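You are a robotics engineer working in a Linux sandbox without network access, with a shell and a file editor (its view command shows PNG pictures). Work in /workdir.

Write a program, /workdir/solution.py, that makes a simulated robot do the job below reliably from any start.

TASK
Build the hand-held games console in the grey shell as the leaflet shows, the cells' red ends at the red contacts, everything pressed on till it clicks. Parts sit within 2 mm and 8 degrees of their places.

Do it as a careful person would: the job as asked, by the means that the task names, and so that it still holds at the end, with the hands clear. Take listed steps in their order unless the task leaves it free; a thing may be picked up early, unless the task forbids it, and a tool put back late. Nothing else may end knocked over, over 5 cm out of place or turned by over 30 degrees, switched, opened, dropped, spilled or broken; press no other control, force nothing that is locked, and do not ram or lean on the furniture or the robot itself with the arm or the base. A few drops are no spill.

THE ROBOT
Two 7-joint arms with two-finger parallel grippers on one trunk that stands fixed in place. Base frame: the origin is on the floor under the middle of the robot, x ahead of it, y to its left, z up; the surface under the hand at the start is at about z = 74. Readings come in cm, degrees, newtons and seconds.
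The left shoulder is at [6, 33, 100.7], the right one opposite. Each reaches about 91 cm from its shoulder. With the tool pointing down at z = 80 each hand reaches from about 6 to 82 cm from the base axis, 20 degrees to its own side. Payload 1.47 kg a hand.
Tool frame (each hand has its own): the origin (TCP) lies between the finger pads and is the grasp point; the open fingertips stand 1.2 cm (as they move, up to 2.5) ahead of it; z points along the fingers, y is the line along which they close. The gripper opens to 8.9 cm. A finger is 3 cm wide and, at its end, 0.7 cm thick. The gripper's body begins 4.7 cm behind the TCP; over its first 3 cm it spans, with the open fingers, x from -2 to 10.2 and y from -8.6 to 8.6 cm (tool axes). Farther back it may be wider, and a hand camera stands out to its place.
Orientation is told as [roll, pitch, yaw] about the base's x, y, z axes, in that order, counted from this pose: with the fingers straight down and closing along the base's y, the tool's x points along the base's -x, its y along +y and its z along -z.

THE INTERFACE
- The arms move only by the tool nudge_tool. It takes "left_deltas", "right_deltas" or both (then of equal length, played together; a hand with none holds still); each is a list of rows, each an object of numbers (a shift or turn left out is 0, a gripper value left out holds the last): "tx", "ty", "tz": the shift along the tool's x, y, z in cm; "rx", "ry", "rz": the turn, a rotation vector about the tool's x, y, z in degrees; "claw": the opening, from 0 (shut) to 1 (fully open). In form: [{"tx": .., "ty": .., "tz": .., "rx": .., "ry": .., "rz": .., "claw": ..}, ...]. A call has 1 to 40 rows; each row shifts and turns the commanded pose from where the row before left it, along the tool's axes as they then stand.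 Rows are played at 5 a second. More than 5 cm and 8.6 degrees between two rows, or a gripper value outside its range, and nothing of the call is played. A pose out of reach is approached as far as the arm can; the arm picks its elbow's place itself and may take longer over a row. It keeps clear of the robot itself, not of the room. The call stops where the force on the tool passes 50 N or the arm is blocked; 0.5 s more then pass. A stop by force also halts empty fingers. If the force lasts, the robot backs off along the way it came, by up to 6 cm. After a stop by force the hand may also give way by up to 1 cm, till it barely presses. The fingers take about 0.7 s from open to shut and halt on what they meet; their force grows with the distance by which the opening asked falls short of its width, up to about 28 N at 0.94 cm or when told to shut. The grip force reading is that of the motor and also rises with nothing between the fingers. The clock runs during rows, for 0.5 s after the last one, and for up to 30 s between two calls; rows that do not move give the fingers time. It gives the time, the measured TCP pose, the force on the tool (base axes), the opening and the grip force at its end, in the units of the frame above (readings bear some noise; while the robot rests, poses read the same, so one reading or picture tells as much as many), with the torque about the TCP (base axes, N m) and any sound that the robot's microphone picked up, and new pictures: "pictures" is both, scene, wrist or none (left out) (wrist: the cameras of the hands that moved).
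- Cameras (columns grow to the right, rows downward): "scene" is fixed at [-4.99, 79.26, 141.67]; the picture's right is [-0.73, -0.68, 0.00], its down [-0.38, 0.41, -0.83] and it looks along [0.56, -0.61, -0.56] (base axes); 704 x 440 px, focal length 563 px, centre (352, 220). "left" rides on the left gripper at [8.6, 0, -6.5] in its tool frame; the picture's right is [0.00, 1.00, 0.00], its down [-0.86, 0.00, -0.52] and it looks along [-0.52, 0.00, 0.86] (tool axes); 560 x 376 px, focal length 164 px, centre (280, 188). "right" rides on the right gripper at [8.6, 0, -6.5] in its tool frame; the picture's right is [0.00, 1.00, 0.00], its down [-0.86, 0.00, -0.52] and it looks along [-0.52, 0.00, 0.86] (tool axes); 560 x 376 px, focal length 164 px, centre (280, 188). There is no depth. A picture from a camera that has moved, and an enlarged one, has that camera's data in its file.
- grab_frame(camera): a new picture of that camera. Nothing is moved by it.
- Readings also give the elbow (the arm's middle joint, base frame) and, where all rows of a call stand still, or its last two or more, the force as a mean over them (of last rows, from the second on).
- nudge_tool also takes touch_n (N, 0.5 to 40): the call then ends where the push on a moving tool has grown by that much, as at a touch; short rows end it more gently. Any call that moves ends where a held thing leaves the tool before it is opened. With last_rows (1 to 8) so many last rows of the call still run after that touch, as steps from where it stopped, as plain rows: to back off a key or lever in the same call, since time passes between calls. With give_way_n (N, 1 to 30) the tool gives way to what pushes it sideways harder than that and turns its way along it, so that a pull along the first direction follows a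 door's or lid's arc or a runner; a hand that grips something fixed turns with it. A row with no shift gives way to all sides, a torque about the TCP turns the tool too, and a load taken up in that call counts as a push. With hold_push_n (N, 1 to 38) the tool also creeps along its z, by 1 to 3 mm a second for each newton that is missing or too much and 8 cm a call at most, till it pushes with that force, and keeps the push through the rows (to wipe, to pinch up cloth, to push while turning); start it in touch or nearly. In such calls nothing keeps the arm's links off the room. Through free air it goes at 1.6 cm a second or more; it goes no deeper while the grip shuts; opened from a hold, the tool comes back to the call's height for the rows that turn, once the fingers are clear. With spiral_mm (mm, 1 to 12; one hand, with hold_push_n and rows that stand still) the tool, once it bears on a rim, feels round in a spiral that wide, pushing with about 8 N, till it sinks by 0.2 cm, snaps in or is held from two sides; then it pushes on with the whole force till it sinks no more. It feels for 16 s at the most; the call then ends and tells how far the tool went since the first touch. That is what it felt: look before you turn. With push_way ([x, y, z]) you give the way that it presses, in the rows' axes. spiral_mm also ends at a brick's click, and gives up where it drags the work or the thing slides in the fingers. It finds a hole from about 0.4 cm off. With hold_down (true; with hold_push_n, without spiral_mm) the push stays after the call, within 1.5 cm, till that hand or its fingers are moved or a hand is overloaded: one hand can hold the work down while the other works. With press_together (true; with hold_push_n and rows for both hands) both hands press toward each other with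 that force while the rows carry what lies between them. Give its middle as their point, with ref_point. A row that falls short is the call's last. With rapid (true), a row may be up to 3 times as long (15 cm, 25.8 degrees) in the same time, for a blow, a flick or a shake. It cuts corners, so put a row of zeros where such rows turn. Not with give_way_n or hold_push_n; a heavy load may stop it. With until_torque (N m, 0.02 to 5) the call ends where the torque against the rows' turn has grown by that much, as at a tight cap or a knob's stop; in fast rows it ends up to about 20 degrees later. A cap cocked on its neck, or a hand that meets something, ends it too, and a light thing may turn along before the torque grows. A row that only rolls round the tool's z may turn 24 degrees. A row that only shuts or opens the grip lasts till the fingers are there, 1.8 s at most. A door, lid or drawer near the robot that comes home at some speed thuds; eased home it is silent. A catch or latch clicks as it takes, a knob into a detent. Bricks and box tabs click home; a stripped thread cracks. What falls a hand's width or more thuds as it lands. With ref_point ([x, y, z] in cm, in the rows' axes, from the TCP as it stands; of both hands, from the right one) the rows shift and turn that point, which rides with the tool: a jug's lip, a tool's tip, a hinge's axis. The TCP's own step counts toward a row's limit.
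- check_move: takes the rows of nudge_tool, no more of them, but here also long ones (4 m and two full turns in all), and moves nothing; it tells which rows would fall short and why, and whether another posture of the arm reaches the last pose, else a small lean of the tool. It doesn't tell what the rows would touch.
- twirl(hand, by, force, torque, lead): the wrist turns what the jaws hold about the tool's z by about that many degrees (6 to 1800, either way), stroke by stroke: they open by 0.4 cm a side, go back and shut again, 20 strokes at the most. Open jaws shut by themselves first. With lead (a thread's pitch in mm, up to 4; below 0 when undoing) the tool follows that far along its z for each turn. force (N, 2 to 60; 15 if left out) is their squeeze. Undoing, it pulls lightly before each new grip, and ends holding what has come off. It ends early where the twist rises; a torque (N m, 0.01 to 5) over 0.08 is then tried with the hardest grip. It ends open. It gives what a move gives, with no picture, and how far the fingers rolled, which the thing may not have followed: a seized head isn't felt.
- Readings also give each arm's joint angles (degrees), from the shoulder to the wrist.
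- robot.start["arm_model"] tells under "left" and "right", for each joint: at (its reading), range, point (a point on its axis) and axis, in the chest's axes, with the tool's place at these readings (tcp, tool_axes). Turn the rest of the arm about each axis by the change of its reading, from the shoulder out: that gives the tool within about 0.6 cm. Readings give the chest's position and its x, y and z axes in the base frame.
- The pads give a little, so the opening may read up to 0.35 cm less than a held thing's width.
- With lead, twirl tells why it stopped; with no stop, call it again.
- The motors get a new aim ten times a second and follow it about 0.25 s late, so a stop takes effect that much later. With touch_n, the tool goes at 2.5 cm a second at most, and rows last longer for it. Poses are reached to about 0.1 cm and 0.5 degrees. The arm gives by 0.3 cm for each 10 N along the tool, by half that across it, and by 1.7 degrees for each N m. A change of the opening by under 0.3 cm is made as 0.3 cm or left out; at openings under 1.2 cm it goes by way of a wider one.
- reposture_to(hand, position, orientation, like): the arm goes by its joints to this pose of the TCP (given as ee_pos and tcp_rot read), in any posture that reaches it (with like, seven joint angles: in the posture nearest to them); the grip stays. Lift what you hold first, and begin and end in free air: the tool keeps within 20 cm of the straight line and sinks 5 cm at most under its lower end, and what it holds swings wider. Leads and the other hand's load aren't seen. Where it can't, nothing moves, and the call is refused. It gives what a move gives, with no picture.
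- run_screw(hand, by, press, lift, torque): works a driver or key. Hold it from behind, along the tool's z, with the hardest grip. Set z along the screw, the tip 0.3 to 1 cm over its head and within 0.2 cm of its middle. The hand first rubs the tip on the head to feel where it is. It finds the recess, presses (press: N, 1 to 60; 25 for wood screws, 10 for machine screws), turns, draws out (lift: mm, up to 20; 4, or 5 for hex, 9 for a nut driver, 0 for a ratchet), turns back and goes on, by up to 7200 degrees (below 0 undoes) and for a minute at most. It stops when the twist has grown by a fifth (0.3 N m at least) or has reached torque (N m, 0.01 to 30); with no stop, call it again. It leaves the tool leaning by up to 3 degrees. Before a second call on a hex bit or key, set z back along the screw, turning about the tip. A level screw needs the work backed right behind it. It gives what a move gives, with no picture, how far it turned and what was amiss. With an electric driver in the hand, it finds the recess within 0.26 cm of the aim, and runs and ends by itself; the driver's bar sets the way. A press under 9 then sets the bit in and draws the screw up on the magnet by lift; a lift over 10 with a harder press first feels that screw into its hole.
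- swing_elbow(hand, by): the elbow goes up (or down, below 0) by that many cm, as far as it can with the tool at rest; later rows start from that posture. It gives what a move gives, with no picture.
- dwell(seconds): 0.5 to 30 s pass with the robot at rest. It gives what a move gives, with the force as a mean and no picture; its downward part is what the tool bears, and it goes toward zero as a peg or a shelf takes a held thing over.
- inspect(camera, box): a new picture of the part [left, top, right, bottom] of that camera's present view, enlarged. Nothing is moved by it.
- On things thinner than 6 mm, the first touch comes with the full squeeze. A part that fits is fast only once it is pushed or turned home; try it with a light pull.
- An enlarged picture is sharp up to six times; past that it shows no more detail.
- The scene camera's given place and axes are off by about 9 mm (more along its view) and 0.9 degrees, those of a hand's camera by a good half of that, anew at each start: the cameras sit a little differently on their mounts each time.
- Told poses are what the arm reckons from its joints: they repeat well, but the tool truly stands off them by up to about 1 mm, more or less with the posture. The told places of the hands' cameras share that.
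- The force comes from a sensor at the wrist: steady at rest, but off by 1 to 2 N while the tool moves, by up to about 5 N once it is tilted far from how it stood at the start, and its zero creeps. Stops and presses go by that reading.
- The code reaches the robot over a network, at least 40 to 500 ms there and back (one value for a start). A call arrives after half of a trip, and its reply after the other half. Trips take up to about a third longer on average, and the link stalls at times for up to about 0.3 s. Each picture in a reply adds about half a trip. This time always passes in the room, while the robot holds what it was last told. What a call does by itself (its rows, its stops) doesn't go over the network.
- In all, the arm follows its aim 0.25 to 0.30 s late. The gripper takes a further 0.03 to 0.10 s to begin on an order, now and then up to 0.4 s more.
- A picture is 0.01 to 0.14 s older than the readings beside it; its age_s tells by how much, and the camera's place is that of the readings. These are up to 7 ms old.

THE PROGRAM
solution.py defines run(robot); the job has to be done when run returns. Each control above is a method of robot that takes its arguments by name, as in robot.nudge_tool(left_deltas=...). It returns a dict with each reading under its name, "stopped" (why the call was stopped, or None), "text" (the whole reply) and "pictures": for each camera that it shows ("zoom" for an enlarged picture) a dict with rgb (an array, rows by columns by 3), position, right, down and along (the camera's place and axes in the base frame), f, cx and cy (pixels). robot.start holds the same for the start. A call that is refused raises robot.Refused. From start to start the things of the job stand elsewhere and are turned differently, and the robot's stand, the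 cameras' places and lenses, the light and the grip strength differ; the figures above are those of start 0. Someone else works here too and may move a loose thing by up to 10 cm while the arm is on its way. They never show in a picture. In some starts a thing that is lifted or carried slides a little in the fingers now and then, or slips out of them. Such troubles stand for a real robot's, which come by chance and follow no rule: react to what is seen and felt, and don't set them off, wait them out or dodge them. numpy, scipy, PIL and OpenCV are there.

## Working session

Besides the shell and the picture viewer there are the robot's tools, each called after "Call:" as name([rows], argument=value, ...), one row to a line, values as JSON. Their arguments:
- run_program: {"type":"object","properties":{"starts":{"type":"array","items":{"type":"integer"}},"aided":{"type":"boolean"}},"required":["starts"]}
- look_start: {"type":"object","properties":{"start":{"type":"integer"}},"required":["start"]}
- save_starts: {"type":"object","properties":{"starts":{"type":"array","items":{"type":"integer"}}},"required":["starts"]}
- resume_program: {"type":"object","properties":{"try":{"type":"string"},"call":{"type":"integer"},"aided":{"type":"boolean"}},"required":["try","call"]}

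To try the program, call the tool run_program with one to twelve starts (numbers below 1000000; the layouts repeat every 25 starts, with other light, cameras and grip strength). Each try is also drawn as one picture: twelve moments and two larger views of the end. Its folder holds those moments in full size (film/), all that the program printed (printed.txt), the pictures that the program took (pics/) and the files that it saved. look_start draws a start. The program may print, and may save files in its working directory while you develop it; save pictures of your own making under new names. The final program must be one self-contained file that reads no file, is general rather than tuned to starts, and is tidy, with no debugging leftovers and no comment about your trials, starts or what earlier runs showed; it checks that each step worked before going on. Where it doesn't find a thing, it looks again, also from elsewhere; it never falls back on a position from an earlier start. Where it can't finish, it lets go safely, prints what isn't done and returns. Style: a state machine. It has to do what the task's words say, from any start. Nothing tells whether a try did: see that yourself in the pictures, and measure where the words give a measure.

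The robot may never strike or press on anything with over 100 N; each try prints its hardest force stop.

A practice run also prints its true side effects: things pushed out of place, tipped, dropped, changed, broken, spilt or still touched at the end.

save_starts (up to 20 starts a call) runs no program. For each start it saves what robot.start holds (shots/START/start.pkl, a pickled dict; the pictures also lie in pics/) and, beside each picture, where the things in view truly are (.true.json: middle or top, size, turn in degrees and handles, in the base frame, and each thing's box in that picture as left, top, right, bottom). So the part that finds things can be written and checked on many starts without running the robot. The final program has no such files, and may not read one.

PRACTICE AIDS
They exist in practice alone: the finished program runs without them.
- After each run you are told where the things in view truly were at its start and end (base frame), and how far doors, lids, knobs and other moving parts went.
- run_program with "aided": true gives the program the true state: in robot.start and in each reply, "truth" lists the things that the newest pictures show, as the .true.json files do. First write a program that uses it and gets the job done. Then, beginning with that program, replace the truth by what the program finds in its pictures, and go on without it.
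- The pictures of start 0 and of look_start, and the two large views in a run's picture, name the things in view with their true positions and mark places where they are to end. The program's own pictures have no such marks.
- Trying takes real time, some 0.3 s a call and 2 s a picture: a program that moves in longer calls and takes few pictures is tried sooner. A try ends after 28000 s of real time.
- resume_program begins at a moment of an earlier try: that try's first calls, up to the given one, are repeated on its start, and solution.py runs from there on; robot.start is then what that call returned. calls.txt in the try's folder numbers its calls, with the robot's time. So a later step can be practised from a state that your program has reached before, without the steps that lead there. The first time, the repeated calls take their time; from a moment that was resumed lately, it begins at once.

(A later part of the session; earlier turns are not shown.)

```bash
cd /workdir; cat src/00_head.py src/10_geom.py src/20_body.py src/30_parts.py
```

```text
"""Builds the hand-held games console in its grey shell, in the leaflet's order."""
import itertools
import math
from collections import namedtuple

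import cv2
import numpy as np
from numpy.linalg import inv, norm
from scipy import ndimage
from scipy.spatial.transform import Rotation as Rot


# ---------------------------------------------------------------- geometry

def frame(at=(0, 0, 0), turn=None):
    T = np.eye(4)
    T[:3, 3] = at
    if turn is not None:
        T[:3, :3] = turn
    return T


def spin(axis, degrees):
    return frame(turn=Rot.from_euler(axis, degrees, degrees=True).as_matrix())


def shift(x=0.0, y=0.0, z=0.0):
    return frame((x, y, z))


def twist(d):
    return frame(d[:3], Rot.from_rotvec(d[3:]).as_matrix())


def carry(T, points):
    return np.asarray(points, float) @ T[:3, :3].T + T[:3, 3]


def heading(v):
    return math.degrees(math.atan2(v[1], v[0]))


def angle_between(A, B):
    return math.degrees(Rot.from_matrix(A[:3, :3].T @ B[:3, :3]).magnitude())


def wrap(degrees):
    return (degrees + 180) % 360 - 180


# ---------------------------------------------------------------- solid models

# An upright prism with rounded corners. wall > 0 makes it hollow. Letters in edges name the
# lines that show: t(op rim), b(ottom rim), s(ides), i(nner top rim).
Prism = namedtuple("Prism", "x y hx hy r z0 z1 edges wall", defaults=("ts", 0.0))
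FACETS = np.array([(math.cos(a), math.sin(a)) for a in np.arange(8) * math.pi / 8])
CORNERS = np.array([(1, 1), (-1, 1), (-1, -1), (1, -1)])


def rod(x, y, r, z0, z1, edges="ts"):
    return Prism(x, y, r, r, r, z0, z1, edges)


def outline(hx, hy, r, step):
    """Points round a rounded rectangle, and the outward normals there."""
    points, normals = [], []
    centres = CORNERS * (hx - r, hy - r)
    for k in range(4):
        n = int(max(r * math.pi / 2 / step, 4)) if r > 0.14 else 0
        for a in (k + (np.arange(n) + 0.5) / max(n, 1)) * math.pi / 2:
            normals.append((math.cos(a), math.sin(a)))
            points.append(centres[k] + r * np.array(normals[-1]))
        side = np.round((-math.sin(k * math.pi / 2), math.cos(k * math.pi / 2)))
        run = centres[(k + 1) % 4] - centres[k]
        n = math.ceil(norm(run) / step - 0.01)
        for t in (np.arange(n) + 0.5) / max(n, 1):
            normals.append(side)
            points.append(centres[k] + r * side + t * run)
    return np.array(points), np.array(normals)


def corners(p):
    """Points that span a prism."""
    a = np.radians([0, 30, 60, 90])
    arc = np.c_[np.cos(a), np.sin(a)] * p.r + (p.hx - p.r, p.hy - p.r)
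    plan = np.unique(np.vstack([arc * c for c in CORNERS]).round(3), axis=0) + (p.x, p.y)
    return np.vstack([np.c_[plan, np.full(len(plan), z)] for z in {p.z0, p.z1}])


class Body:
    """Prisms that give edge points for fitting and that hide what lies behind them."""

    def __init__(self, prisms, step=0.3, keep=None):
        self.prisms, self.step, self.keep = prisms, step, keep
        rims = []
        for k, p in enumerate(prisms):
            for letter, z, inset in (("t", p.z1, 0), ("b", p.z0, 0), ("i", p.z1, p.wall)):
                if letter in p.edges:
                    xy, n = outline(p.hx - inset, p.hy - inset, max(p.r - inset, 0), step)
                    one = np.ones(len(xy))
                    rims.append(np.c_[xy + (p.x, p.y), z * one, -n[:, 1], n[:, 0], 0 * one, k * one, ord(letter) * one])
        self.rims = np.vstack(rims) if rims else np.zeros((0, 8))
        s = np.array([p[:7] + (p.wall,) for p in prisms if p.z1 - p.z0 > 0.03])
        mid = np.c_[s[:, :2] @ FACETS.T, (s[:, 5] + s[:, 6]) / 2]
        core = (s[:, 2:4] - s[:, 4:5]) @ np.abs(FACETS.T)
        self.hollow = s[:, 7] > 0
        self.outer = mid, np.c_[core + 0.97 * s[:, 4:5] - 0.015, (s[:, 6] - s[:, 5]) / 2 - 0.01]
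        cavity = np.c_[core + s[:, 4:5] - s[:, 7:8] + 0.015, np.full(len(s), 99.0)]
        self.inner = mid[self.hollow], cavity[self.hollow]

    def edges(self, eye):
        """Edge points and their tangents, with the sides as they stand out for this eye."""
        rows = [self.rims]
        for k, p in enumerate(self.prisms):
            if "s" not in p.edges:
                continue
            n = max(2, int((p.z1 - p.z0) / self.step * (2 if p.r == p.hx else 1)))
            z = p.z0 + (np.arange(n) + 0.5) / n * (p.z1 - p.z0)
            for corner, side in itertools.product(CORNERS, (1, -1)):
                centre = corner * (p.hx - p.r, p.hy - p.r) + (p.x, p.y)
                v = eye[:2] - centre
                if norm(v) > p.r + 0.3:
                    a = math.atan2(v[1], v[0]) + side * math.acos(p.r / norm(v))
                    c, s = math.cos(a), math.sin(a)
                    if c * corner[0] > 0 and s * corner[1] > 0:
                        rows.append([(centre[0] + p.r * c, centre[1] + p.r * s, h, 0, 0, 1, k, 0) for h in z])
        rows = np.vstack(rows)
        return rows[self.keep(rows)] if self.keep else rows

    def hides(self, points, eye):
        start = np.c_[points[:, :2] @ FACETS.T, points[:, 2]].astype("f")
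        ray = np.r_[FACETS @ eye[:2], eye[2]].astype("f") - start
        rate = 1 / np.where(np.abs(ray) < 1e-6, 1e-6, ray)[:, None]

        def span(mid, half):
            t, w = (mid.astype("f") - start[:, None]) * rate, half.astype("f") * np.abs(rate)
            return (t - w).max(2).clip(0, None), (t + w).min(2).clip(None, 1)

        enter, leave = span(*self.outer)
        hit = enter < leave
        if self.hollow.any():
            a, b = span(*self.inner)
            hit[:, self.hollow] &= (enter[:, self.hollow] < a) | (leave[:, self.hollow] > b)
        return hit.any(1)


# ---------------------------------------------------------------- the kit

def ring(x, y, r, z):
    return rod(x, y, r, z, z, "t")


class Kind:
    """A sort of part: its shape, its colours (main colour first), the turn after which it looks the same (0: round),
    and the stances, besides upright, in which it can rest on a table, with their tilts."""

    def __init__(self, prisms, paint, turn=360, step=0.2, **tilts):
        self.body, self.turn = Body(prisms, step), turn
        self.paint = [(colours.split(), [corners(p) for p in patches]) for colours, patches in paint.items()]
        self.hull = np.vstack([corners(p) for p in prisms])
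        self.height, self.radius = self.hull[:, 2].max(), norm(self.hull[:, :2], axis=1).max()
        self.stances = dict(upright=np.eye(4), **{stance: self.resting(spin("y", tilt)) for stance, tilt in tilts.items()})

    def resting(self, turn):
        points = carry(turn, self.hull)
        return frame(-np.r_[(points.min(0) + points.max(0))[:2] / 2, points[:, 2].min()]) @ turn

    def standing(self, pose):
        """The stance nearest to this pose, and the base on which the part then stands."""
        stance = min(self.stances, key=lambda name: abs(math.acos(self.stances[name][2, 2]) - math.acos(np.clip(pose[2, 2], -1, 1))))
        rolls = range(0, 360, 2) if stance == "lying" else [0]
        return stance, max((pose @ spin("z", roll) @ inv(self.stances[stance]) for roll in rolls), key=lambda base: base[2, 2])

    def period(self, stance):
        return 360 if stance == "lying" else self.turn


def shell_kind():
    prisms, posts = [], [(4.2, 3.4), (-4.2, 3.4), (3.9, 0), (-3.9, 0)]
    prisms += [Prism(0, 1.7, 5.5, 2.9, 0.5, 0, 2.3, "tb", 0.4), Prism(0, 1.7, 5.26, 2.66, 0.26, 2.3, 2.6, "ti", 0.16)]
    for x in (-8.5, 8.5):
        prisms += [Prism(x, 0, 2.8, 4.6, 1, 0, 2.3, "tbs", 0.4), Prism(x, 0, 2.56, 4.36, 0.76, 2.3, 2.6, "ti", 0.16)]
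        posts += [(x + 1.6, 3.3), (x - 1.6, 3.3), (x + 1.3, -3.3), (x - 1.3, -3.3)]
    floor = [Prism(x, 0, 0.4, 2.81, 0, 0.22, 0.22, "t") for x in (-8.5, 8.5)]
    return Kind(prisms + floor + [rod(x, y, 0.35, 0.3, 2.3, "t") for x, y in posts], {"dark": prisms}, step=0.3)


def key_board_kind(colour, side, switches):
    board, stick = Prism(0, 0, 2.2, 3.9, 0.4, 0, 0.15, "tb"), rod(0, 2.2, 0.24, 1.5, 2.55, "s")
    headers = [Prism(x, 1.4, 0.13, 1.09, 0, 0.15, 1) for x in (-2.01, 2.01)]
    box, ball = Prism(0, 2.2, 0.8, 0.8, 0, 0.15, 1.16, "tbs"), ring(0, 2.2, 0.58, 1.2)
    keys = [Prism(x, y, 0.57, 0.57, 0, 0.15, 0.45, "tb") for x, y in switches]
    stems = [rod(x, y, 0.235, 0.5, 1, "s") for x, y in switches]
    holes = [ring(1.6 * side, 3.3, 0.19, 0.15), ring(-1.3 * side, -3.3, 0.19, 0.15)]
    return Kind([board, box, ball, stick, *headers, *keys, *stems, *holes],
                {colour: [board], "light dark cream orange red": [box, *keys], "dark cream yellow": [*headers, ball, stick]})


def main_board_kind():
    board, ports = Prism(0, 0, 4.8, 2.3, 0.4, 0, 0.15, "tb"), [Prism(3.1, y, 0.72, 0.66, 0, 0.15, 0.82, "tb") for y in (0.8, -0.8)]
    sockets = [Prism(0, 1.3, 1.81, 0.42, 0, 0.15, 0.74, "tbs"), Prism(-0.4, -1.3, 1.41, 0.42, 0, 0.15, 0.74, "tbs")]
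    return Kind([board, *ports, *sockets, ring(-4.2, 1.7, 0.19, 0.15), ring(3.9, -1.7, 0.19, 0.15)],
                {"green": [board], "dark green cream yellow": sockets, "light dark": ports})


def module_kind():
    board, sink = Prism(0, 0, 2, 1.8, 0.2, 0.55, 0.68, "tb"), Prism(0.4, 0, 1.1, 1.1, 0, 0.68, 1.35)
    return Kind([board, sink, Prism(-1.39, 0, 0.4, 0.65, 0, 0.68, 0.78, "t")], {"blue": [board], "light dark": [sink]}, step=0.12)


def cover_kind(colour, *holes):
    lid, holes = Prism(0, 0, 2.8, 4.6, 1, 0, 1.85, "tbs"), [ring(x, y, r, 1.85) for x, y, r in holes]
    return Kind([lid, *holes], {colour: [lid], "table dark green": holes})


def plain_kind(colour, prisms, **options):
    return Kind(prisms, {colour: prisms}, **options)


def button_kind(colour):
    prisms = [rod(0, 0, 0.775, 0, 0.635, "tbs"), rod(0, 0, 0.64, 0.635, 1.69), rod(0, 0, 0.5, 1.69, 1.88, "t"), ring(0, 0, 0.33, 0)]
    return plain_kind(colour, prisms, turn=0, step=0.1, lying=97, inverted=180)


def cell_kind():
    can, tip = rod(0, 0, 0.9, -3.23, 2.2, "tbs"), rod(0, 0, 0.91, 2.2, 3.18)
    kind = Kind([can, tip, ring(0, 0, 0.46, 3.26)], {"teal": [can], "red": [tip]}, turn=0, step=0.15, lying=90)
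    del kind.stances["upright"]
    return kind


KINDS = dict(
    shell=shell_kind(), cell=cell_kind(), main=main_board_kind(), module=module_kind(),
    white=key_board_kind("light", -1, [(0, -1.6)]), purple=key_board_kind("purple", 1, [(0.9, -0.7), (-0.9, -2.1)]),
    yellow=button_kind("yellow"), red=button_kind("red"),
    pad=plain_kind("dark", [rod(0, 0, 1.59, 0, 0.63, "tbs"), rod(0, 0, 1.35, 0.63, 1.54), Prism(0, 0, 1.15, 0.385, 0, 1.55, 1.9, "t"),
                            Prism(0, 0, 0.385, 1.15, 0, 1.55, 1.9, "t")], turn=90, step=0.12, lying=104, inverted=180),
    orange=cover_kind("orange", (0, 2.2, 0.725), (0, -1.6, 1.43)),
    cream=cover_kind("cream light", (0, 2.2, 0.725), (0.9, -0.7, 0.725), (-0.9, -2.1, 0.725)),
    screen=plain_kind("dark", [Prism(0, 0, 5.5, 2.9, 0.5, 0, 1.86, "tbs"), Prism(0, 0, 4.65, 2.42, 0, 1.88, 1.88, "t"),
                               Prism(0, 0, 4.48, 2.26, 0, 1.88, 1.88, "t")], turn=180),
    cap=plain_kind("dark", [rod(0, 0, 0.98, 0, 0.1, "b"), rod(0, 0, 0.95, 0.92, 1.52, "tbs"), rod(0, 0, 0.83, 1.52, 1.64, "t")],
                   turn=0, step=0.1, lying=90, inverted=180),
    rest=plain_kind("light teal red", [Prism(0, 0, 4.2, 2.8, 0, 0, 0.4, "tb")], turn=180))

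# How a part is taken: turns of the hand (0 closes along y), middle and width of the grip, height of the fingertips,
# their least height when the hand leans, how far the grip may then be shifted along the part, and how far it may lean sideways.
Grip = namedtuple("Grip", "turns x y width tip floor slide roll", defaults=(0.0, 0))
ALONG_Y, ALONG_X, ANY_WAY = (0, 180), (90, 270), tuple(range(0, 360, 15))
GRIPS = dict(
    shell=Grip(ALONG_Y, 0, 1.7, 5.8, 0.8, 0.3, 2.0, 6), cell=Grip(ALONG_Y, 0, 0, 1.82, 0.52, 0.15, 1.0, 6),
    main=Grip(ALONG_Y, -0.2, 0, 3.44, 0.3, 0.22, 0.4), module=Grip(ALONG_Y, 0.2, 0, 2.2, 0.8, 0.74),
    white=Grip(ALONG_X, 0, 1.2, 4.28, 0.42, 0.22), purple=Grip(ALONG_X, 0, 1.2, 4.28, 0.42, 0.22),
    yellow=Grip(ANY_WAY, 0, 0, 1.3, 0.8, 0.3), red=Grip(ANY_WAY, 0, 0, 1.3, 0.8, 0.3), pad=Grip(ANY_WAY, 0, 0, 2.7, 0.78, 0.3),
    orange=Grip(ALONG_X, 0, 0, 5.6, 0.6, 0.15, 2.0, 6), cream=Grip(ALONG_X, 0, 0, 5.6, 0.6, 0.15, 2.0, 6),
    screen=Grip(ALONG_Y, 0, 0, 5.8, 0.6, 0.15, 2.5, 6), cap=Grip(ANY_WAY, 0, 0, 1.9, 0.55, 0.2))

# Grips for a part that is only moved or tipped over, where there are others than the grip that seats it.
LYING_BUTTON = [Grip(ALONG_Y, -0.45, 0, 1.55, 0.2, 0.12), Grip(ALONG_X, 0, 0, 1.95, 0.2, 0.12)]
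INVERTED_BUTTON = [Grip(ANY_WAY, 0, 0, 1.55, 0.8, 0.7)]
KEY_BOARD = [GRIPS["white"], Grip(ALONG_Y, 0, 2.2, 1.6, 0.42, 0.25)]
SHIFTING_GRIPS = {
    ("yellow", "lying"): LYING_BUTTON, ("yellow", "inverted"): INVERTED_BUTTON,
    ("red", "lying"): LYING_BUTTON, ("red", "inverted"): INVERTED_BUTTON,
    ("cap", "lying"): [Grip(ALONG_Y, -0.1, 0, 1.95, 0.2, 0.12), Grip(ALONG_X, 0, 0, 1.64, 0.2, 0.12)],
    ("cap", "inverted"): [Grip(ANY_WAY, 0, 0, 1.95, 0.2, 0.15)],
    ("pad", "lying"): [Grip(ALONG_Y, -0.3, 0, 3.18, 0.6, 0.3)], ("pad", "inverted"): [Grip(ANY_WAY, 0, 0, 3.18, 0.8, 0.7)],
    ("cell", "lying"): [GRIPS["cell"], Grip(ALONG_X, 0, 0, 6.49, 0.3, 0.15)],
    ("main", "upright"): [GRIPS["main"], *(Grip(ALONG_X, 1.0, y, 5.63, 0.3, 0.22) for y in (1.15, -1.15))],
    ("white", "upright"): KEY_BOARD, ("purple", "upright"): KEY_BOARD,
    ("module", "upright"): [Grip(ALONG_Y, 0, 0, 3.6, 0.15, 0.1), Grip(ALONG_X, 0, 0, 4.0, 0.15, 0.1), GRIPS["module"]]}

# The leaflet's steps: what goes in, on which part, where on that part, how far above its seat it first meets something,
# and whether it clicks home (the boards only rest on their pins).
Step = namedtuple("Step", "title kind parent seat entry clicks")
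STEPS = [
    Step("left cell", "cell", "shell", shift(-8.5, 0, 0.28) @ spin("z", 90), 2.4, True),
    Step("right cell", "cell", "shell", shift(8.5, 0, 0.28) @ spin("z", 90), 2.4, True),
    Step("main board", "main", "shell", shift(0, 1.7, 2.3), 0.5, False),
    Step("computer module", "module", "main", shift(0, 0, 0.25), 0.5, True),
    Step("white key board", "white", "shell", shift(-8.5, 0, 2.3), 0.5, False),
    Step("purple key board", "purple", "shell", shift(8.5, 0, 2.3), 0.5, False),
    Step("yellow button", "yellow", "purple", shift(-0.9, -2.1, 0.45), 0.6, True),
    Step("red button", "red", "purple", shift(0.9, -0.7, 0.45), 0.6, True),
    Step("direction pad", "pad", "white", shift(0, -1.6, 0.45), 0.6, True),
    Step("orange grip cover", "orange", "shell", shift(-8.5, 0, 2.3), 2.7, True),
    Step("cream grip cover", "cream", "shell", shift(8.5, 0, 2.3), 2.7, True),
    Step("screen cover", "screen", "shell", shift(0, 1.7, 2.3), 1.9, True),
    Step("left thumb cap", "cap", "white", shift(0, 2.2, 1.95), 0.7, True),
    Step("right thumb cap", "cap", "purple", shift(0, 2.2, 1.95), 0.7, True)]
```

```bash
cd /workdir; cat src/60_bench.py src/65_plan.py
```

```text
# ---------------------------------------------------------------- what stands where

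def solids(p):
    """A prism itself or, if it is hollow, its floor and four walls."""
    if not p.wall:
        return [p]
    half = p.wall / 2
    return [p._replace(z1=0.3), *(p._replace(x=p.x + side * (p.hx - half), hx=half, r=half) for side in (1, -1)),
            *(p._replace(y=p.y + side * (p.hy - half), hy=half, r=half) for side in (1, -1))]


class Thing:
    """One part. It rests in a stance on a base (its place and turn); once it is built in, fixed is that base in the shell's axes.

    A lost part has to be looked for; its base, if any, is where it was last known to be.
    """

    def __init__(self, name):
        self.name, self.kind = name, KINDS[name]
        self.mounting = "lying" if name == "cell" else "upright"
        self.stances = ["upright", "lying"] if name in ("yellow", "red") else [self.mounting]
        self.stance, self.base, self.fixed, self.lost = self.mounting, None, None, True

    @property
    def rest(self):
        return self.kind.stances[self.stance]

    def blocks(self, base=None):
        """Upright blocks that hold it: middle, x axis, half sizes, corner radius and top."""
        base, prisms = self.base if base is None else base, self.kind.body.prisms
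        if self.stance != "upright" or base[2, 2] < 0.999:
            level = frame(base[:3, 3]) @ spin("z", heading(base[:3, 0]))
            points, base = carry(inv(level) @ base @ self.rest, self.kind.hull), level
            low, high = points.min(0), points.max(0)
            prisms = [Prism(*(low + high)[:2] / 2, *(high - low)[:2] / 2, 0, 0, high[2])]
        p = np.array([solid[:7] for prism in prisms for solid in solids(prism)])
        tops = carry(base, p[:, [0, 1, 6]])
        return np.c_[tops[:, :2], np.tile(base[:2, 0] / norm(base[:2, 0]), (len(p), 1)), p[:, 2:5], tops[:, 2]]

    def footprint(self):
        """Points all over its underside, in the axes of its base."""
        high = carry(self.rest, self.kind.hull).max(0)
        x, y = np.meshgrid(*[np.linspace(-h, h, int(2 * h) + 2) for h in high[:2]])
        return np.c_[x.ravel(), y.ravel(), np.zeros(x.size)]


def distances(points, blocks):
    """How far each point is from the nearest of the blocks."""
    if not len(blocks):
        return np.full(len(points), 99.0)
    dx, dy = points[:, :1] - blocks[:, 0], points[:, 1:2] - blocks[:, 1]
    u = np.abs(dx * blocks[:, 2] + dy * blocks[:, 3]) - blocks[:, 4] + blocks[:, 6]
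    v = np.abs(dy * blocks[:, 2] - dx * blocks[:, 3]) - blocks[:, 5] + blocks[:, 6]
    beside = np.hypot(u.clip(0), v.clip(0)) + np.maximum(u, v).clip(None, 0) - blocks[:, 6]
    return np.maximum(beside, 2 * (points[:, 2:] - blocks[:, 7])).min(1)


class Bench:
    """The table, its parts, and a relief of all else that stands on or round it."""

    def __init__(self, level):
        self.level = level
        self.things = [Thing(name) for name in ["shell"] + [step.kind for step in STEPS] + ["rest"]]
        self.shell = self.things[0]
        self.grid = Grid((15, -62), (110, 80), 0.25, level)
        self.relief, self.inland = np.zeros(self.grid.shape), np.zeros(self.grid.shape)

    def named(self, name):
        return next(thing for thing in self.things if thing.name == name)

    def loose(self):
        return [thing for thing in self.things if thing.fixed is None and thing is not self.shell]

    def built(self):
        return [thing for thing in self.things if thing.fixed is not None or thing is self.shell]

    def place_shell(self, base):
        self.shell.base = base
        for thing in self.things:
            if thing.fixed is not None:
                thing.base = base @ thing.fixed

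    def looks(self, thing):
        """The kind as which a thing shows; for the shell, that takes in all that is built into it."""
        if thing is not self.shell:
            return thing.kind
        prisms, colours = list(thing.kind.body.prisms), ["dark"]
        for part in self.built()[1:]:
            colours += [colour for names, _ in part.kind.paint for colour in names if colour != "table"]
            if part.stance == "upright":
                x, y, z = part.fixed[:3, 3]
                prisms += [p._replace(x=p.x + x, y=p.y + y, z0=p.z0 + z, z1=p.z1 + z) for p in part.kind.body.prisms]
        return Kind(prisms, {" ".join(colours): prisms})

    def bed(self, base):
        """How far above the table a cell lies at this place."""
        rest = self.named("rest")
        return rest.kind.height if rest.base is not None and distances(base[None, :3, 3] - (0, 0, 1), rest.blocks())[0] < 0 else 0.0

    def perched(self, thing):
        """Whether a loose part lies aslant or on top of something."""
        return thing.base[2, 3] > self.level + 0.5 or thing.base[2, 2] < 0.999

    def blocks(self, *skip):
        """The blocks of all things but these; without the shell, what is built into it is left out too."""
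        skip = [*skip, *(self.built() if self.shell in skip else [])]
        return np.vstack([np.zeros((0, 8))] + [t.blocks() for t in self.things if t.base is not None and t not in skip])

    def fence(self, held):
        """Blocks round what stands high and isn't held: the shell with all that is built into it, and perched parts."""
        if self.shell.base is None or held is self.shell:
            return np.zeros((0, 8))
        base, top = self.shell.base, max(thing.blocks()[:, 7].max() for thing in self.built())
        return np.vstack([np.r_[base[:2, 3], base[:2, 0], self.shell.kind.hull.max(0)[:2], 1, top],
                          *(thing.blocks() for thing in self.loose() if thing is not held and not thing.lost and self.perched(thing))])

    def holds(self, base):
        """Whether the shell can stand here, as far as the table has been charted."""
        return not self.inland.any() or self.inland[self.grid.cell(carry(base, self.shell.footprint()))].min() > 0

    def find(self, views, things):
        """Gives each of the things its best sighting on the table where no other thing stands, large ones first."""
        kinds = {thing: self.looks(thing) for thing in things}
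        looks = dict.fromkeys((kinds[thing], stance) for thing in things for stance in thing.stances)
        seen = sorted((s for view in views for s in sightings(view, looks, self.level)), key=lambda s: -s.score)
        seen = [s for s in seen if s.score > 0.62 and (s.kind is not kinds.get(self.shell) or self.holds(s.base))]
        waiting = sorted(things, key=lambda t: (t.name == "rest", -t.kind.radius))
        while waiting:
            thing = waiting.pop(0)
            blocks = self.blocks(thing, *waiting, *[t for t in self.things if t.lost or {t.name, thing.name} == {"cell", "rest"}])
            sighting = next((s for s in seen if s.kind is kinds[thing] and distances(s.base[None, :3, 3], blocks)[0] > 0.3), None)
            thing.lost = sighting is None
            if sighting:
                thing.stance, thing.base = sighting.stance, sighting.base
            if sighting and thing is self.shell:
                self.place_shell(sighting.base)

    def crowded(self, thing):
        """Whether a part lies so close to others that it may rest on them."""
        return distances(carry(thing.base, thing.footprint()), self.blocks(thing)).min() < 0.3

    def find_perched(self, views, thing, hints):
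        """Looks for a fallen part in the hinted poses and, at any slant and height, round them."""
        kind, spot = thing.kind, self.levelled(hints[0])[:3, 3]
        twins = [carry(t.base @ t.rest, kind.hull).mean(0) for t in self.things if t.kind is kind and not t.lost and t is not thing]
        poses = hints + [base @ kind.stances[stance] for stance in thing.stances for middle in middles(views, kind, stance, spot)
                         for base in perchings(views, kind, stance, middle)]
        for s in sorted((trace_aloft(views, kind, pose) for pose in poses), key=lambda s: -s.score):
            points = carry(s.base @ kind.stances[s.stance], kind.hull)
            if s.edge > 0.55 and points[:, 2].min() > self.level - 0.5 and all(norm(points.mean(0) - twin) > 1.2 for twin in twins):
                level = s.base[2, 3] < self.level + 0.4 and s.base[2, 2] > 0.996
                thing.stance, thing.base, thing.lost = s.stance, self.levelled(s.base) if level else s.base, False
                return s
        return None

    def levelled(self, base):
        return shift(*base[:2, 3], self.level) @ spin("z", heading(base[:3, 0]))

    def chart(self, views):
        """Whatever is neither table nor part counts as rising from its near edge, as the leaflet does."""
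        table, other = np.zeros((2, *self.grid.shape), bool)
        for view in views:
            labels, parts = self.grid.colours(view), np.zeros(self.grid.shape, bool)
            for thing in self.things:
                if thing.base is not None:
                    parts |= self.grid.draw(thing.kind, thing.base @ thing.rest, view.pose[:3, 3]) > 0
            table |= ndimage.binary_opening(labels == TABLE, iterations=3)
            other |= (labels != TABLE) & (labels != UNSEEN) & ~grown(parts, 4)
        for thing in self.things:
            if thing.base is not None:
                table |= grown(self.grid.draw(thing.kind, thing.base @ thing.rest, thing.base[:3, 3] + (0, 0, 99)), 2)
        free = ~ndimage.binary_opening(~table, iterations=3)
        self.inland = ndimage.distance_transform_edt(np.pad(free, 1))[1:-1, 1:-1] * self.grid.pitch
        x = self.grid.place(*np.indices(self.grid.shape))[..., 0]
        solid = ~free & ((free.cumsum(1) > 20) | ~free.any(1, keepdims=True))
        start = np.where(solid, x, 999).min(1)
        start = ndimage.grey_erosion(start, structure=-0.3 * self.grid.pitch * np.abs(np.arange(-24, 25)))
        self.relief = ndimage.maximum_filter(np.where(solid, np.clip(1.8 * (x - start[:, None]), 3, 28), 0), 7)

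    def clears(self, points):
        """Whether the points are above the table and all that is not a part."""
        return (points[:, 2] > self.level + self.relief[self.grid.cell(points)]).all()


# ---------------------------------------------------------------- choosing grips and places

# hold is the tool's pose in the axes of the part's base; goal is where that base is to go. Without a grip, the part is raked along.
Plan = namedtuple("Plan", "cost hand grip hold gap goal")


def fingertips(gap):
    a = np.radians([0, 30, 60, 90])
    x, back = np.r_[0, 0.4, 0.8, 1.2 + 0.4 * np.sin(a), 1.6], np.r_[0, 0, 0, 0.4 - 0.4 * np.cos(a), 1.5]
    side = [(u, gap / 2 + v, tip_reach(gap) - w) for u, w in zip(x, back) for v in (0, 0.36, 0.72)]
    side += [(u, gap / 2 + 1.4, tip_reach(gap) - w) for u, w in ((0, 0.85), (0.4, 0.9), (0.8, 1.3), (0.8, 2.8))]
    return np.vstack([np.array(side) * (u, v, 1) for u, v in CORNERS])


def gripper_points(gap):
    """Points on the outside of the fingers, their links, the camera and the gripper's body."""
    tip = tip_reach(gap)
    links = [(2 * u, v * (gap / 2 + out), tip - back) for u, v in CORNERS for out, back in ((1.5, 3.5), (2.4, 4.6), (4.2, 7))]
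    camera = [(x, y, z) for x, z in ((4, -4.7), (7, -4.7), (10.3, -4.7), (10.3, -9)) for y in (-4, 0, 4)]
    body = [(r * math.cos(a), r * math.sin(a), z) for r, z in ((4.5, -7.7), (5.5, -13), (5.5, -19)) for a in np.arange(8) * math.pi / 4]
    return np.vstack([fingertips(gap), links, camera, body])


def holding(grip, turn, pitch=0, roll=0, along=0):
    """The tool's pose for this grip, in the axes of the part's base. Leaning fingers grip with their low corners."""
    pose = spin("y", pitch) @ spin("x", roll) @ DOWN @ shift(z=-tip_reach(grip.width))
    tips = carry(pose, np.vstack([fingertips(grip.width), fingertips(grip.width + 1)]))
    corner = np.average(tips[:, 0], weights=np.exp(-2 * tips[:, 2]))
    height = (grip.floor if pitch or roll else grip.tip) - tips[:, 2].min()
    return shift(grip.x, grip.y, height) @ spin("z", turn) @ shift(along - corner) @ pose


def shifting_grips(thing):
    return SHIFTING_GRIPS.get((thing.name, thing.stance), [GRIPS[thing.name]])


def cheapest(plans):
    return min((plan for plan in plans if plan and plan.cost < math.inf), key=lambda plan: plan.cost, default=None)


class Planner:
    """Weighs hands, grips and places. Tool poses that have failed in the present step count against a plan."""

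    def __init__(self, bench, hands):
        self.bench, self.hands, self.failed = bench, hands, []

    def strain(self, hand, pose, bend=42):
        """How awkward a pose is for the arm; infinite where it is out of reach, out of the arm's lane or near a wall."""
        y = pose[1, 3] if hand.side == "left" else 10 - pose[1, 3]
        if y < -10 or norm(pose[:3, 3] - WRIST * pose[:3, 2] - hand.chain.shoulder) > 73:
            return math.inf
        joints = hand.chain.solve(pose)
        if joints is None or joints[3] < bend or abs(joints[4]) > 80 or joints[5] < 12 or abs(joints[6]) > 160:
            return math.inf
        points = hand.chain.forward(joints)[1]
        if points[3, 1] < -35 or points[4, 1] < -38 or not self.bench.clears(points[4] + 7 * np.vstack([np.eye(3), -np.eye(3)])):
            return math.inf
        return (max(0, abs(joints[6]) - 130) / 30 + max(0, 65 - joints[3]) / 25 + max(0, 25 - joints[5]) / 15
                + max(0, abs(joints[4]) - 40) / 40 + max(0, 10 - y) / 40)

    def cost(self, hand, pose, gap, blocks, room=0.25, bend=42):
        """What speaks against bringing the tool straight down to this pose."""
        points = carry(pose, gripper_points(gap))
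        free = distances(points, blocks).min()
        if free < room or not self.bench.clears(points):
            return math.inf
        failures = sum(other is hand and norm(at[:3, 3] - pose[:3, 3]) < 2 and angle_between(at, pose) < 12 for other, at in self.failed)
        return self.strain(hand, pose, bend) + self.strain(hand, shift(z=5) @ pose, bend - 8) / 4 + 0.3 / (free + 0.1) + 3 * failures

    def pick(self, thing, base, hand, grip, hold):
        """The cheapest way of taking the part with this hold, among openings of the fingers."""
        blocks = self.bench.blocks(thing, *[t for t in self.bench.things if t.name == "rest" and thing.name == "cell"])
        for extra, gap in ((0, grip.width + 1.5), (1, grip.width + 0.8)):
            cost = self.cost(hand, base @ hold, gap, blocks)
            if cost < math.inf:
                return Plan(cost + extra, hand, grip, hold, gap, None)
        return Plan(math.inf, hand, grip, hold, None, None)

    def seatings(self, thing, seat):
        """For each hand and turn of the grip, the cheapest of the part's like turns on its seat."""
        grip, costs, table = GRIPS[thing.name], {}, {}
        blocks = np.vstack([self.bench.blocks(thing, self.bench.shell), *(part.blocks() for part in self.bench.built()[1:])])
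        for hand, turn in itertools.product(self.hands, grip.turns):
            options = []
            for like in range(0, 360, 360 if thing.name == "cell" else thing.kind.turn or 15):
                key = hand, (turn + like) % 360
                if key not in costs:
                    costs[key] = self.cost(hand, seat @ holding(grip, key[1]), grip.width + 0.6, blocks, 0.0, 50)
                options.append((costs[key], like))
            cost, like = min(options)
            if cost < math.inf:
                table[hand, turn] = cost, seat @ spin("z", like)
        return table

    def direct(self, thing, base, seatings):
        """The best plan that takes the part from this base straight to its seat, if there is one."""
        grip, plans = GRIPS[thing.name], []
        for (hand, turn), (cost, goal) in seatings.items():
            plan = self.pick(thing, base, hand, grip, holding(grip, turn))
            swing = abs(hand.chain.split(base @ plan.hold)[1] - hand.chain.split(goal @ plan.hold)[1])
            plans.append(plan._replace(cost=plan.cost + cost + swing / 400, goal=goal))
        return cheapest(plans)

    def picks(self, thing):
        """Ways of taking the part only to set it down again, the more upright ones first."""
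        leans = sorted(itertools.product((0, 10, -10, 20, -20, 28, -28, 35, -35), (0, 6, -6)), key=lambda l: abs(l[0]) + 3 * abs(l[1]))
        plans, limit, own = [], math.inf, thing.blocks(np.eye(4))
        for pitch, roll in leans:
            effort = (abs(pitch) + 3 * abs(roll)) / 15
            if effort > limit:
                break
            for rank, grip in enumerate(shifting_grips(thing)):
                slide = grip.slide if pitch else max(grip.slide, 0.9)
                for hand, turn, along in itertools.product(self.hands, grip.turns if abs(roll) <= grip.roll else (), {0, slide, -slide}):
                    plan = self.pick(thing, thing.base, hand, grip, holding(grip, turn, pitch, roll, along))
                    if plan.cost < math.inf and distances(carry(plan.hold, fingertips(plan.gap)), own).min() > 0.08:
                        plans.append(plan._replace(cost=plan.cost + effort + 0.5 * bool(along) + 0.5 * bool(rank)))
                        limit = min(limit, plans[-1].cost)
        return sorted(plans, key=lambda p: p.cost)

    def spots(self, thing, near):
        """Free places on the table for the part, the handiest first."""
        x, y = np.meshgrid(np.arange(28, 70, 2.0), np.arange(-26, 50, 2.0))
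        points = np.c_[x.ravel(), y.ravel(), np.full(x.size, self.bench.level)]
        room = np.minimum(distances(points, self.bench.blocks(thing)), self.bench.inland[self.bench.grid.cell(points)] - 3) - thing.kind.radius
        cost = norm(points[:, :2] - near, axis=1) / 8 + np.maximum(0, 4 - room) + np.maximum(0, 40 - points[:, 0]) / 4
        return [frame(points[k]) for k in np.argsort(cost) if room[k] > 1]

    def landings(self, thing, plan, near):
        """The plan with goals on free places, the handiest first."""
        blocks = self.bench.blocks(thing)
        for spot in self.spots(thing, near)[:12]:
            goals = [spot @ spin("z", turn) for turn in range(0, 360, 30)]
            costs = [self.cost(plan.hand, goal @ plan.hold, plan.gap, blocks, 0.8) for goal in goals]
            yield from (plan._replace(goal=goals[k]) for k in np.argsort(costs)[:5] if costs[k] < math.inf)

    def staging(self, thing, seatings):
        """A plan that brings the part to a place from which it can go on, if there is one."""
        for pick in self.picks(thing)[:6]:
            shared = not any(hand is pick.hand for hand, _ in seatings)
            for plan in self.landings(thing, pick, (52, 5 if shared else 28 if pick.hand.side == "left" else -16)):
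                if self.direct(thing, plan.goal, seatings) if thing.stance == thing.mounting else self.tipping(thing, plan.goal):
                    return plan
        return None

    def tipping(self, thing, base):
        """A plan that tips a round part from its head onto its side, or from its side onto its foot, if there is one."""
        grip, blocks = shifting_grips(thing)[0], self.bench.blocks(thing)
        hold, tipped = holding(grip, 180, -14, along=-1.07), spin("y", -74)
        lowest = min(carry(tipped @ hold, fingertips(grip.width))[:, 2].min(), carry(tipped @ thing.rest, thing.kind.hull)[:, 2].min())
        for plan in sorted((self.pick(thing, base, hand, grip, hold) for hand in self.hands), key=lambda p: p.cost):
            if plan.cost == math.inf:
                break
            for spot in self.spots(thing, (48, 20 if plan.hand.side == "left" else -12))[:25]:
                goals = [spot @ spin("z", turn) @ shift(z=0.02 - lowest) @ tipped for turn in range(0, 360, 20)]
                costs = [self.cost(plan.hand, goal @ hold, plan.gap, blocks, 1.0) for goal in goals]
                if min(costs) < 2:
                    return plan._replace(goal=goals[np.argmin(costs)])
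        return None

    def raking(self, thing):
        """A plan that reaches over a far part and draws it nearer across the table, if there is one."""
        bench, centre, plans = self.bench, thing.base[:3, 3], []
        gap = min(2.0, thing.kind.radius - 0.6)
        hands = [hand for hand in self.hands if norm((centre - hand.chain.shoulder)[:2]) > 66 and not bench.perched(thing)]
        for hand, aside, pitch in itertools.product(hands, (0, 20, -20, 40, -40), (15, 30, 45)):
            axes = frame(centre) @ spin("z", hand.chain.bearing(centre) + aside)
            pull = shift(*-np.clip(norm((centre - hand.chain.shoulder)[:2]) - 66, 6, 14) * axes[:3, 0])
            swept = np.vstack([carry(thing.base, thing.footprint()) + t * pull[:3, 3] for t in np.linspace(0, 1, 12)])
            room = min(distances(swept, bench.blocks(thing)).min(), bench.inland[bench.grid.cell(swept)].min())
            edge = carry(inv(axes) @ thing.base @ thing.rest, thing.kind.hull)[:, 0].max()
            for beyond in (1, 2, 3, 4) if room > 0.5 else ():
                pose = axes @ holding(Grip((), edge + beyond, 0, gap, 0.15, 0.15), 180, pitch)
                cost = self.cost(hand, pose, gap, bench.blocks(), 0.4) + self.strain(hand, pull @ pose) + abs(aside) / 30 + 1 / room
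                plans.append(Plan(3 + cost + beyond / 4, hand, None, inv(thing.base) @ pose, gap, pull @ thing.base))
        return cheapest(plans)

    def shell_plan(self):
        """A plan that sets the shell down where both hands can work on all of it."""
        bench, shell = self.bench, self.bench.shell
        cells = bench.grid.place(*np.indices(bench.grid.shape))[::2, ::2]
        room = np.array([distances(row, bench.blocks(shell)) for row in cells]).repeat(2, 0).repeat(2, 1)
        room = np.minimum(room[:bench.grid.shape[0], :bench.grid.shape[1]], bench.inland)
        x, y = np.meshgrid(np.arange(28, 66, 1.0), np.arange(-6, 17, 1.0))
        spots, options = np.c_[x.ravel(), y.ravel(), np.full(x.size, bench.level)], []
        for turn in range(0, 360, 10):
            points = spots[:, None] + carry(spin("z", turn), shell.footprint())
            free = room[bench.grid.cell(points)].min(1)
            cost = 5 / free.clip(0.01, 4) + np.maximum((42 - spots[:, 0]) / 4, (spots[:, 0] - 46) / 15).clip(0) + np.abs(spots[:, 1] - 4) / 12
            for hand, end in itertools.product(self.hands, (-9, 0, 9)):
                seat = spots + carry(spin("z", turn), [end, 0, 0])
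                away = seat - hand.chain.shoulder
                roll = (turn - np.degrees(np.arctan2(away[:, 1], away[:, 0]))) % 90
                cost += 0.2 * (np.minimum(roll, 90 - roll) < 22) + 2 * (norm(away[:, :2], axis=1) > 68) + (np.abs(seat[:, 1] - 5) > 13)
            options += [(cost[k], frame(spots[k]) @ spin("z", turn)) for k in np.argsort(cost)[:8] if free[k] > 1]
        picks, blocks = self.picks(shell)[:4], bench.blocks(shell)
        plans = [plan._replace(goal=goal, cost=cost + plan.cost / 2 + self.cost(plan.hand, goal @ plan.hold, plan.gap, blocks) / 2
                               + angle_between(goal, shell.base) / 600)
                 for cost, goal in sorted(options, key=lambda o: o[0])[:30] for plan in picks]
        return cheapest(plans)

    def lookout(self, hands, spot, side):
        """One of these hands and a pose from which its camera sees all round the spot, a little from one side."""
        for hand, (back, lean), aside in itertools.product(hands, ((7, 10), (12, 20), (18, 32)), (0, 40, -40)):
            axes = shift(*spot[:2], self.bench.level) @ spin("z", hand.chain.bearing(spot) + aside)
            pose = axes @ shift(-back, side, 15) @ spin("y", -lean) @ spin("z", 180) @ DOWN
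            if self.cost(hand, pose, FULL_GAP, self.bench.blocks()) < math.inf:
                return hand, pose
        return None, None
```

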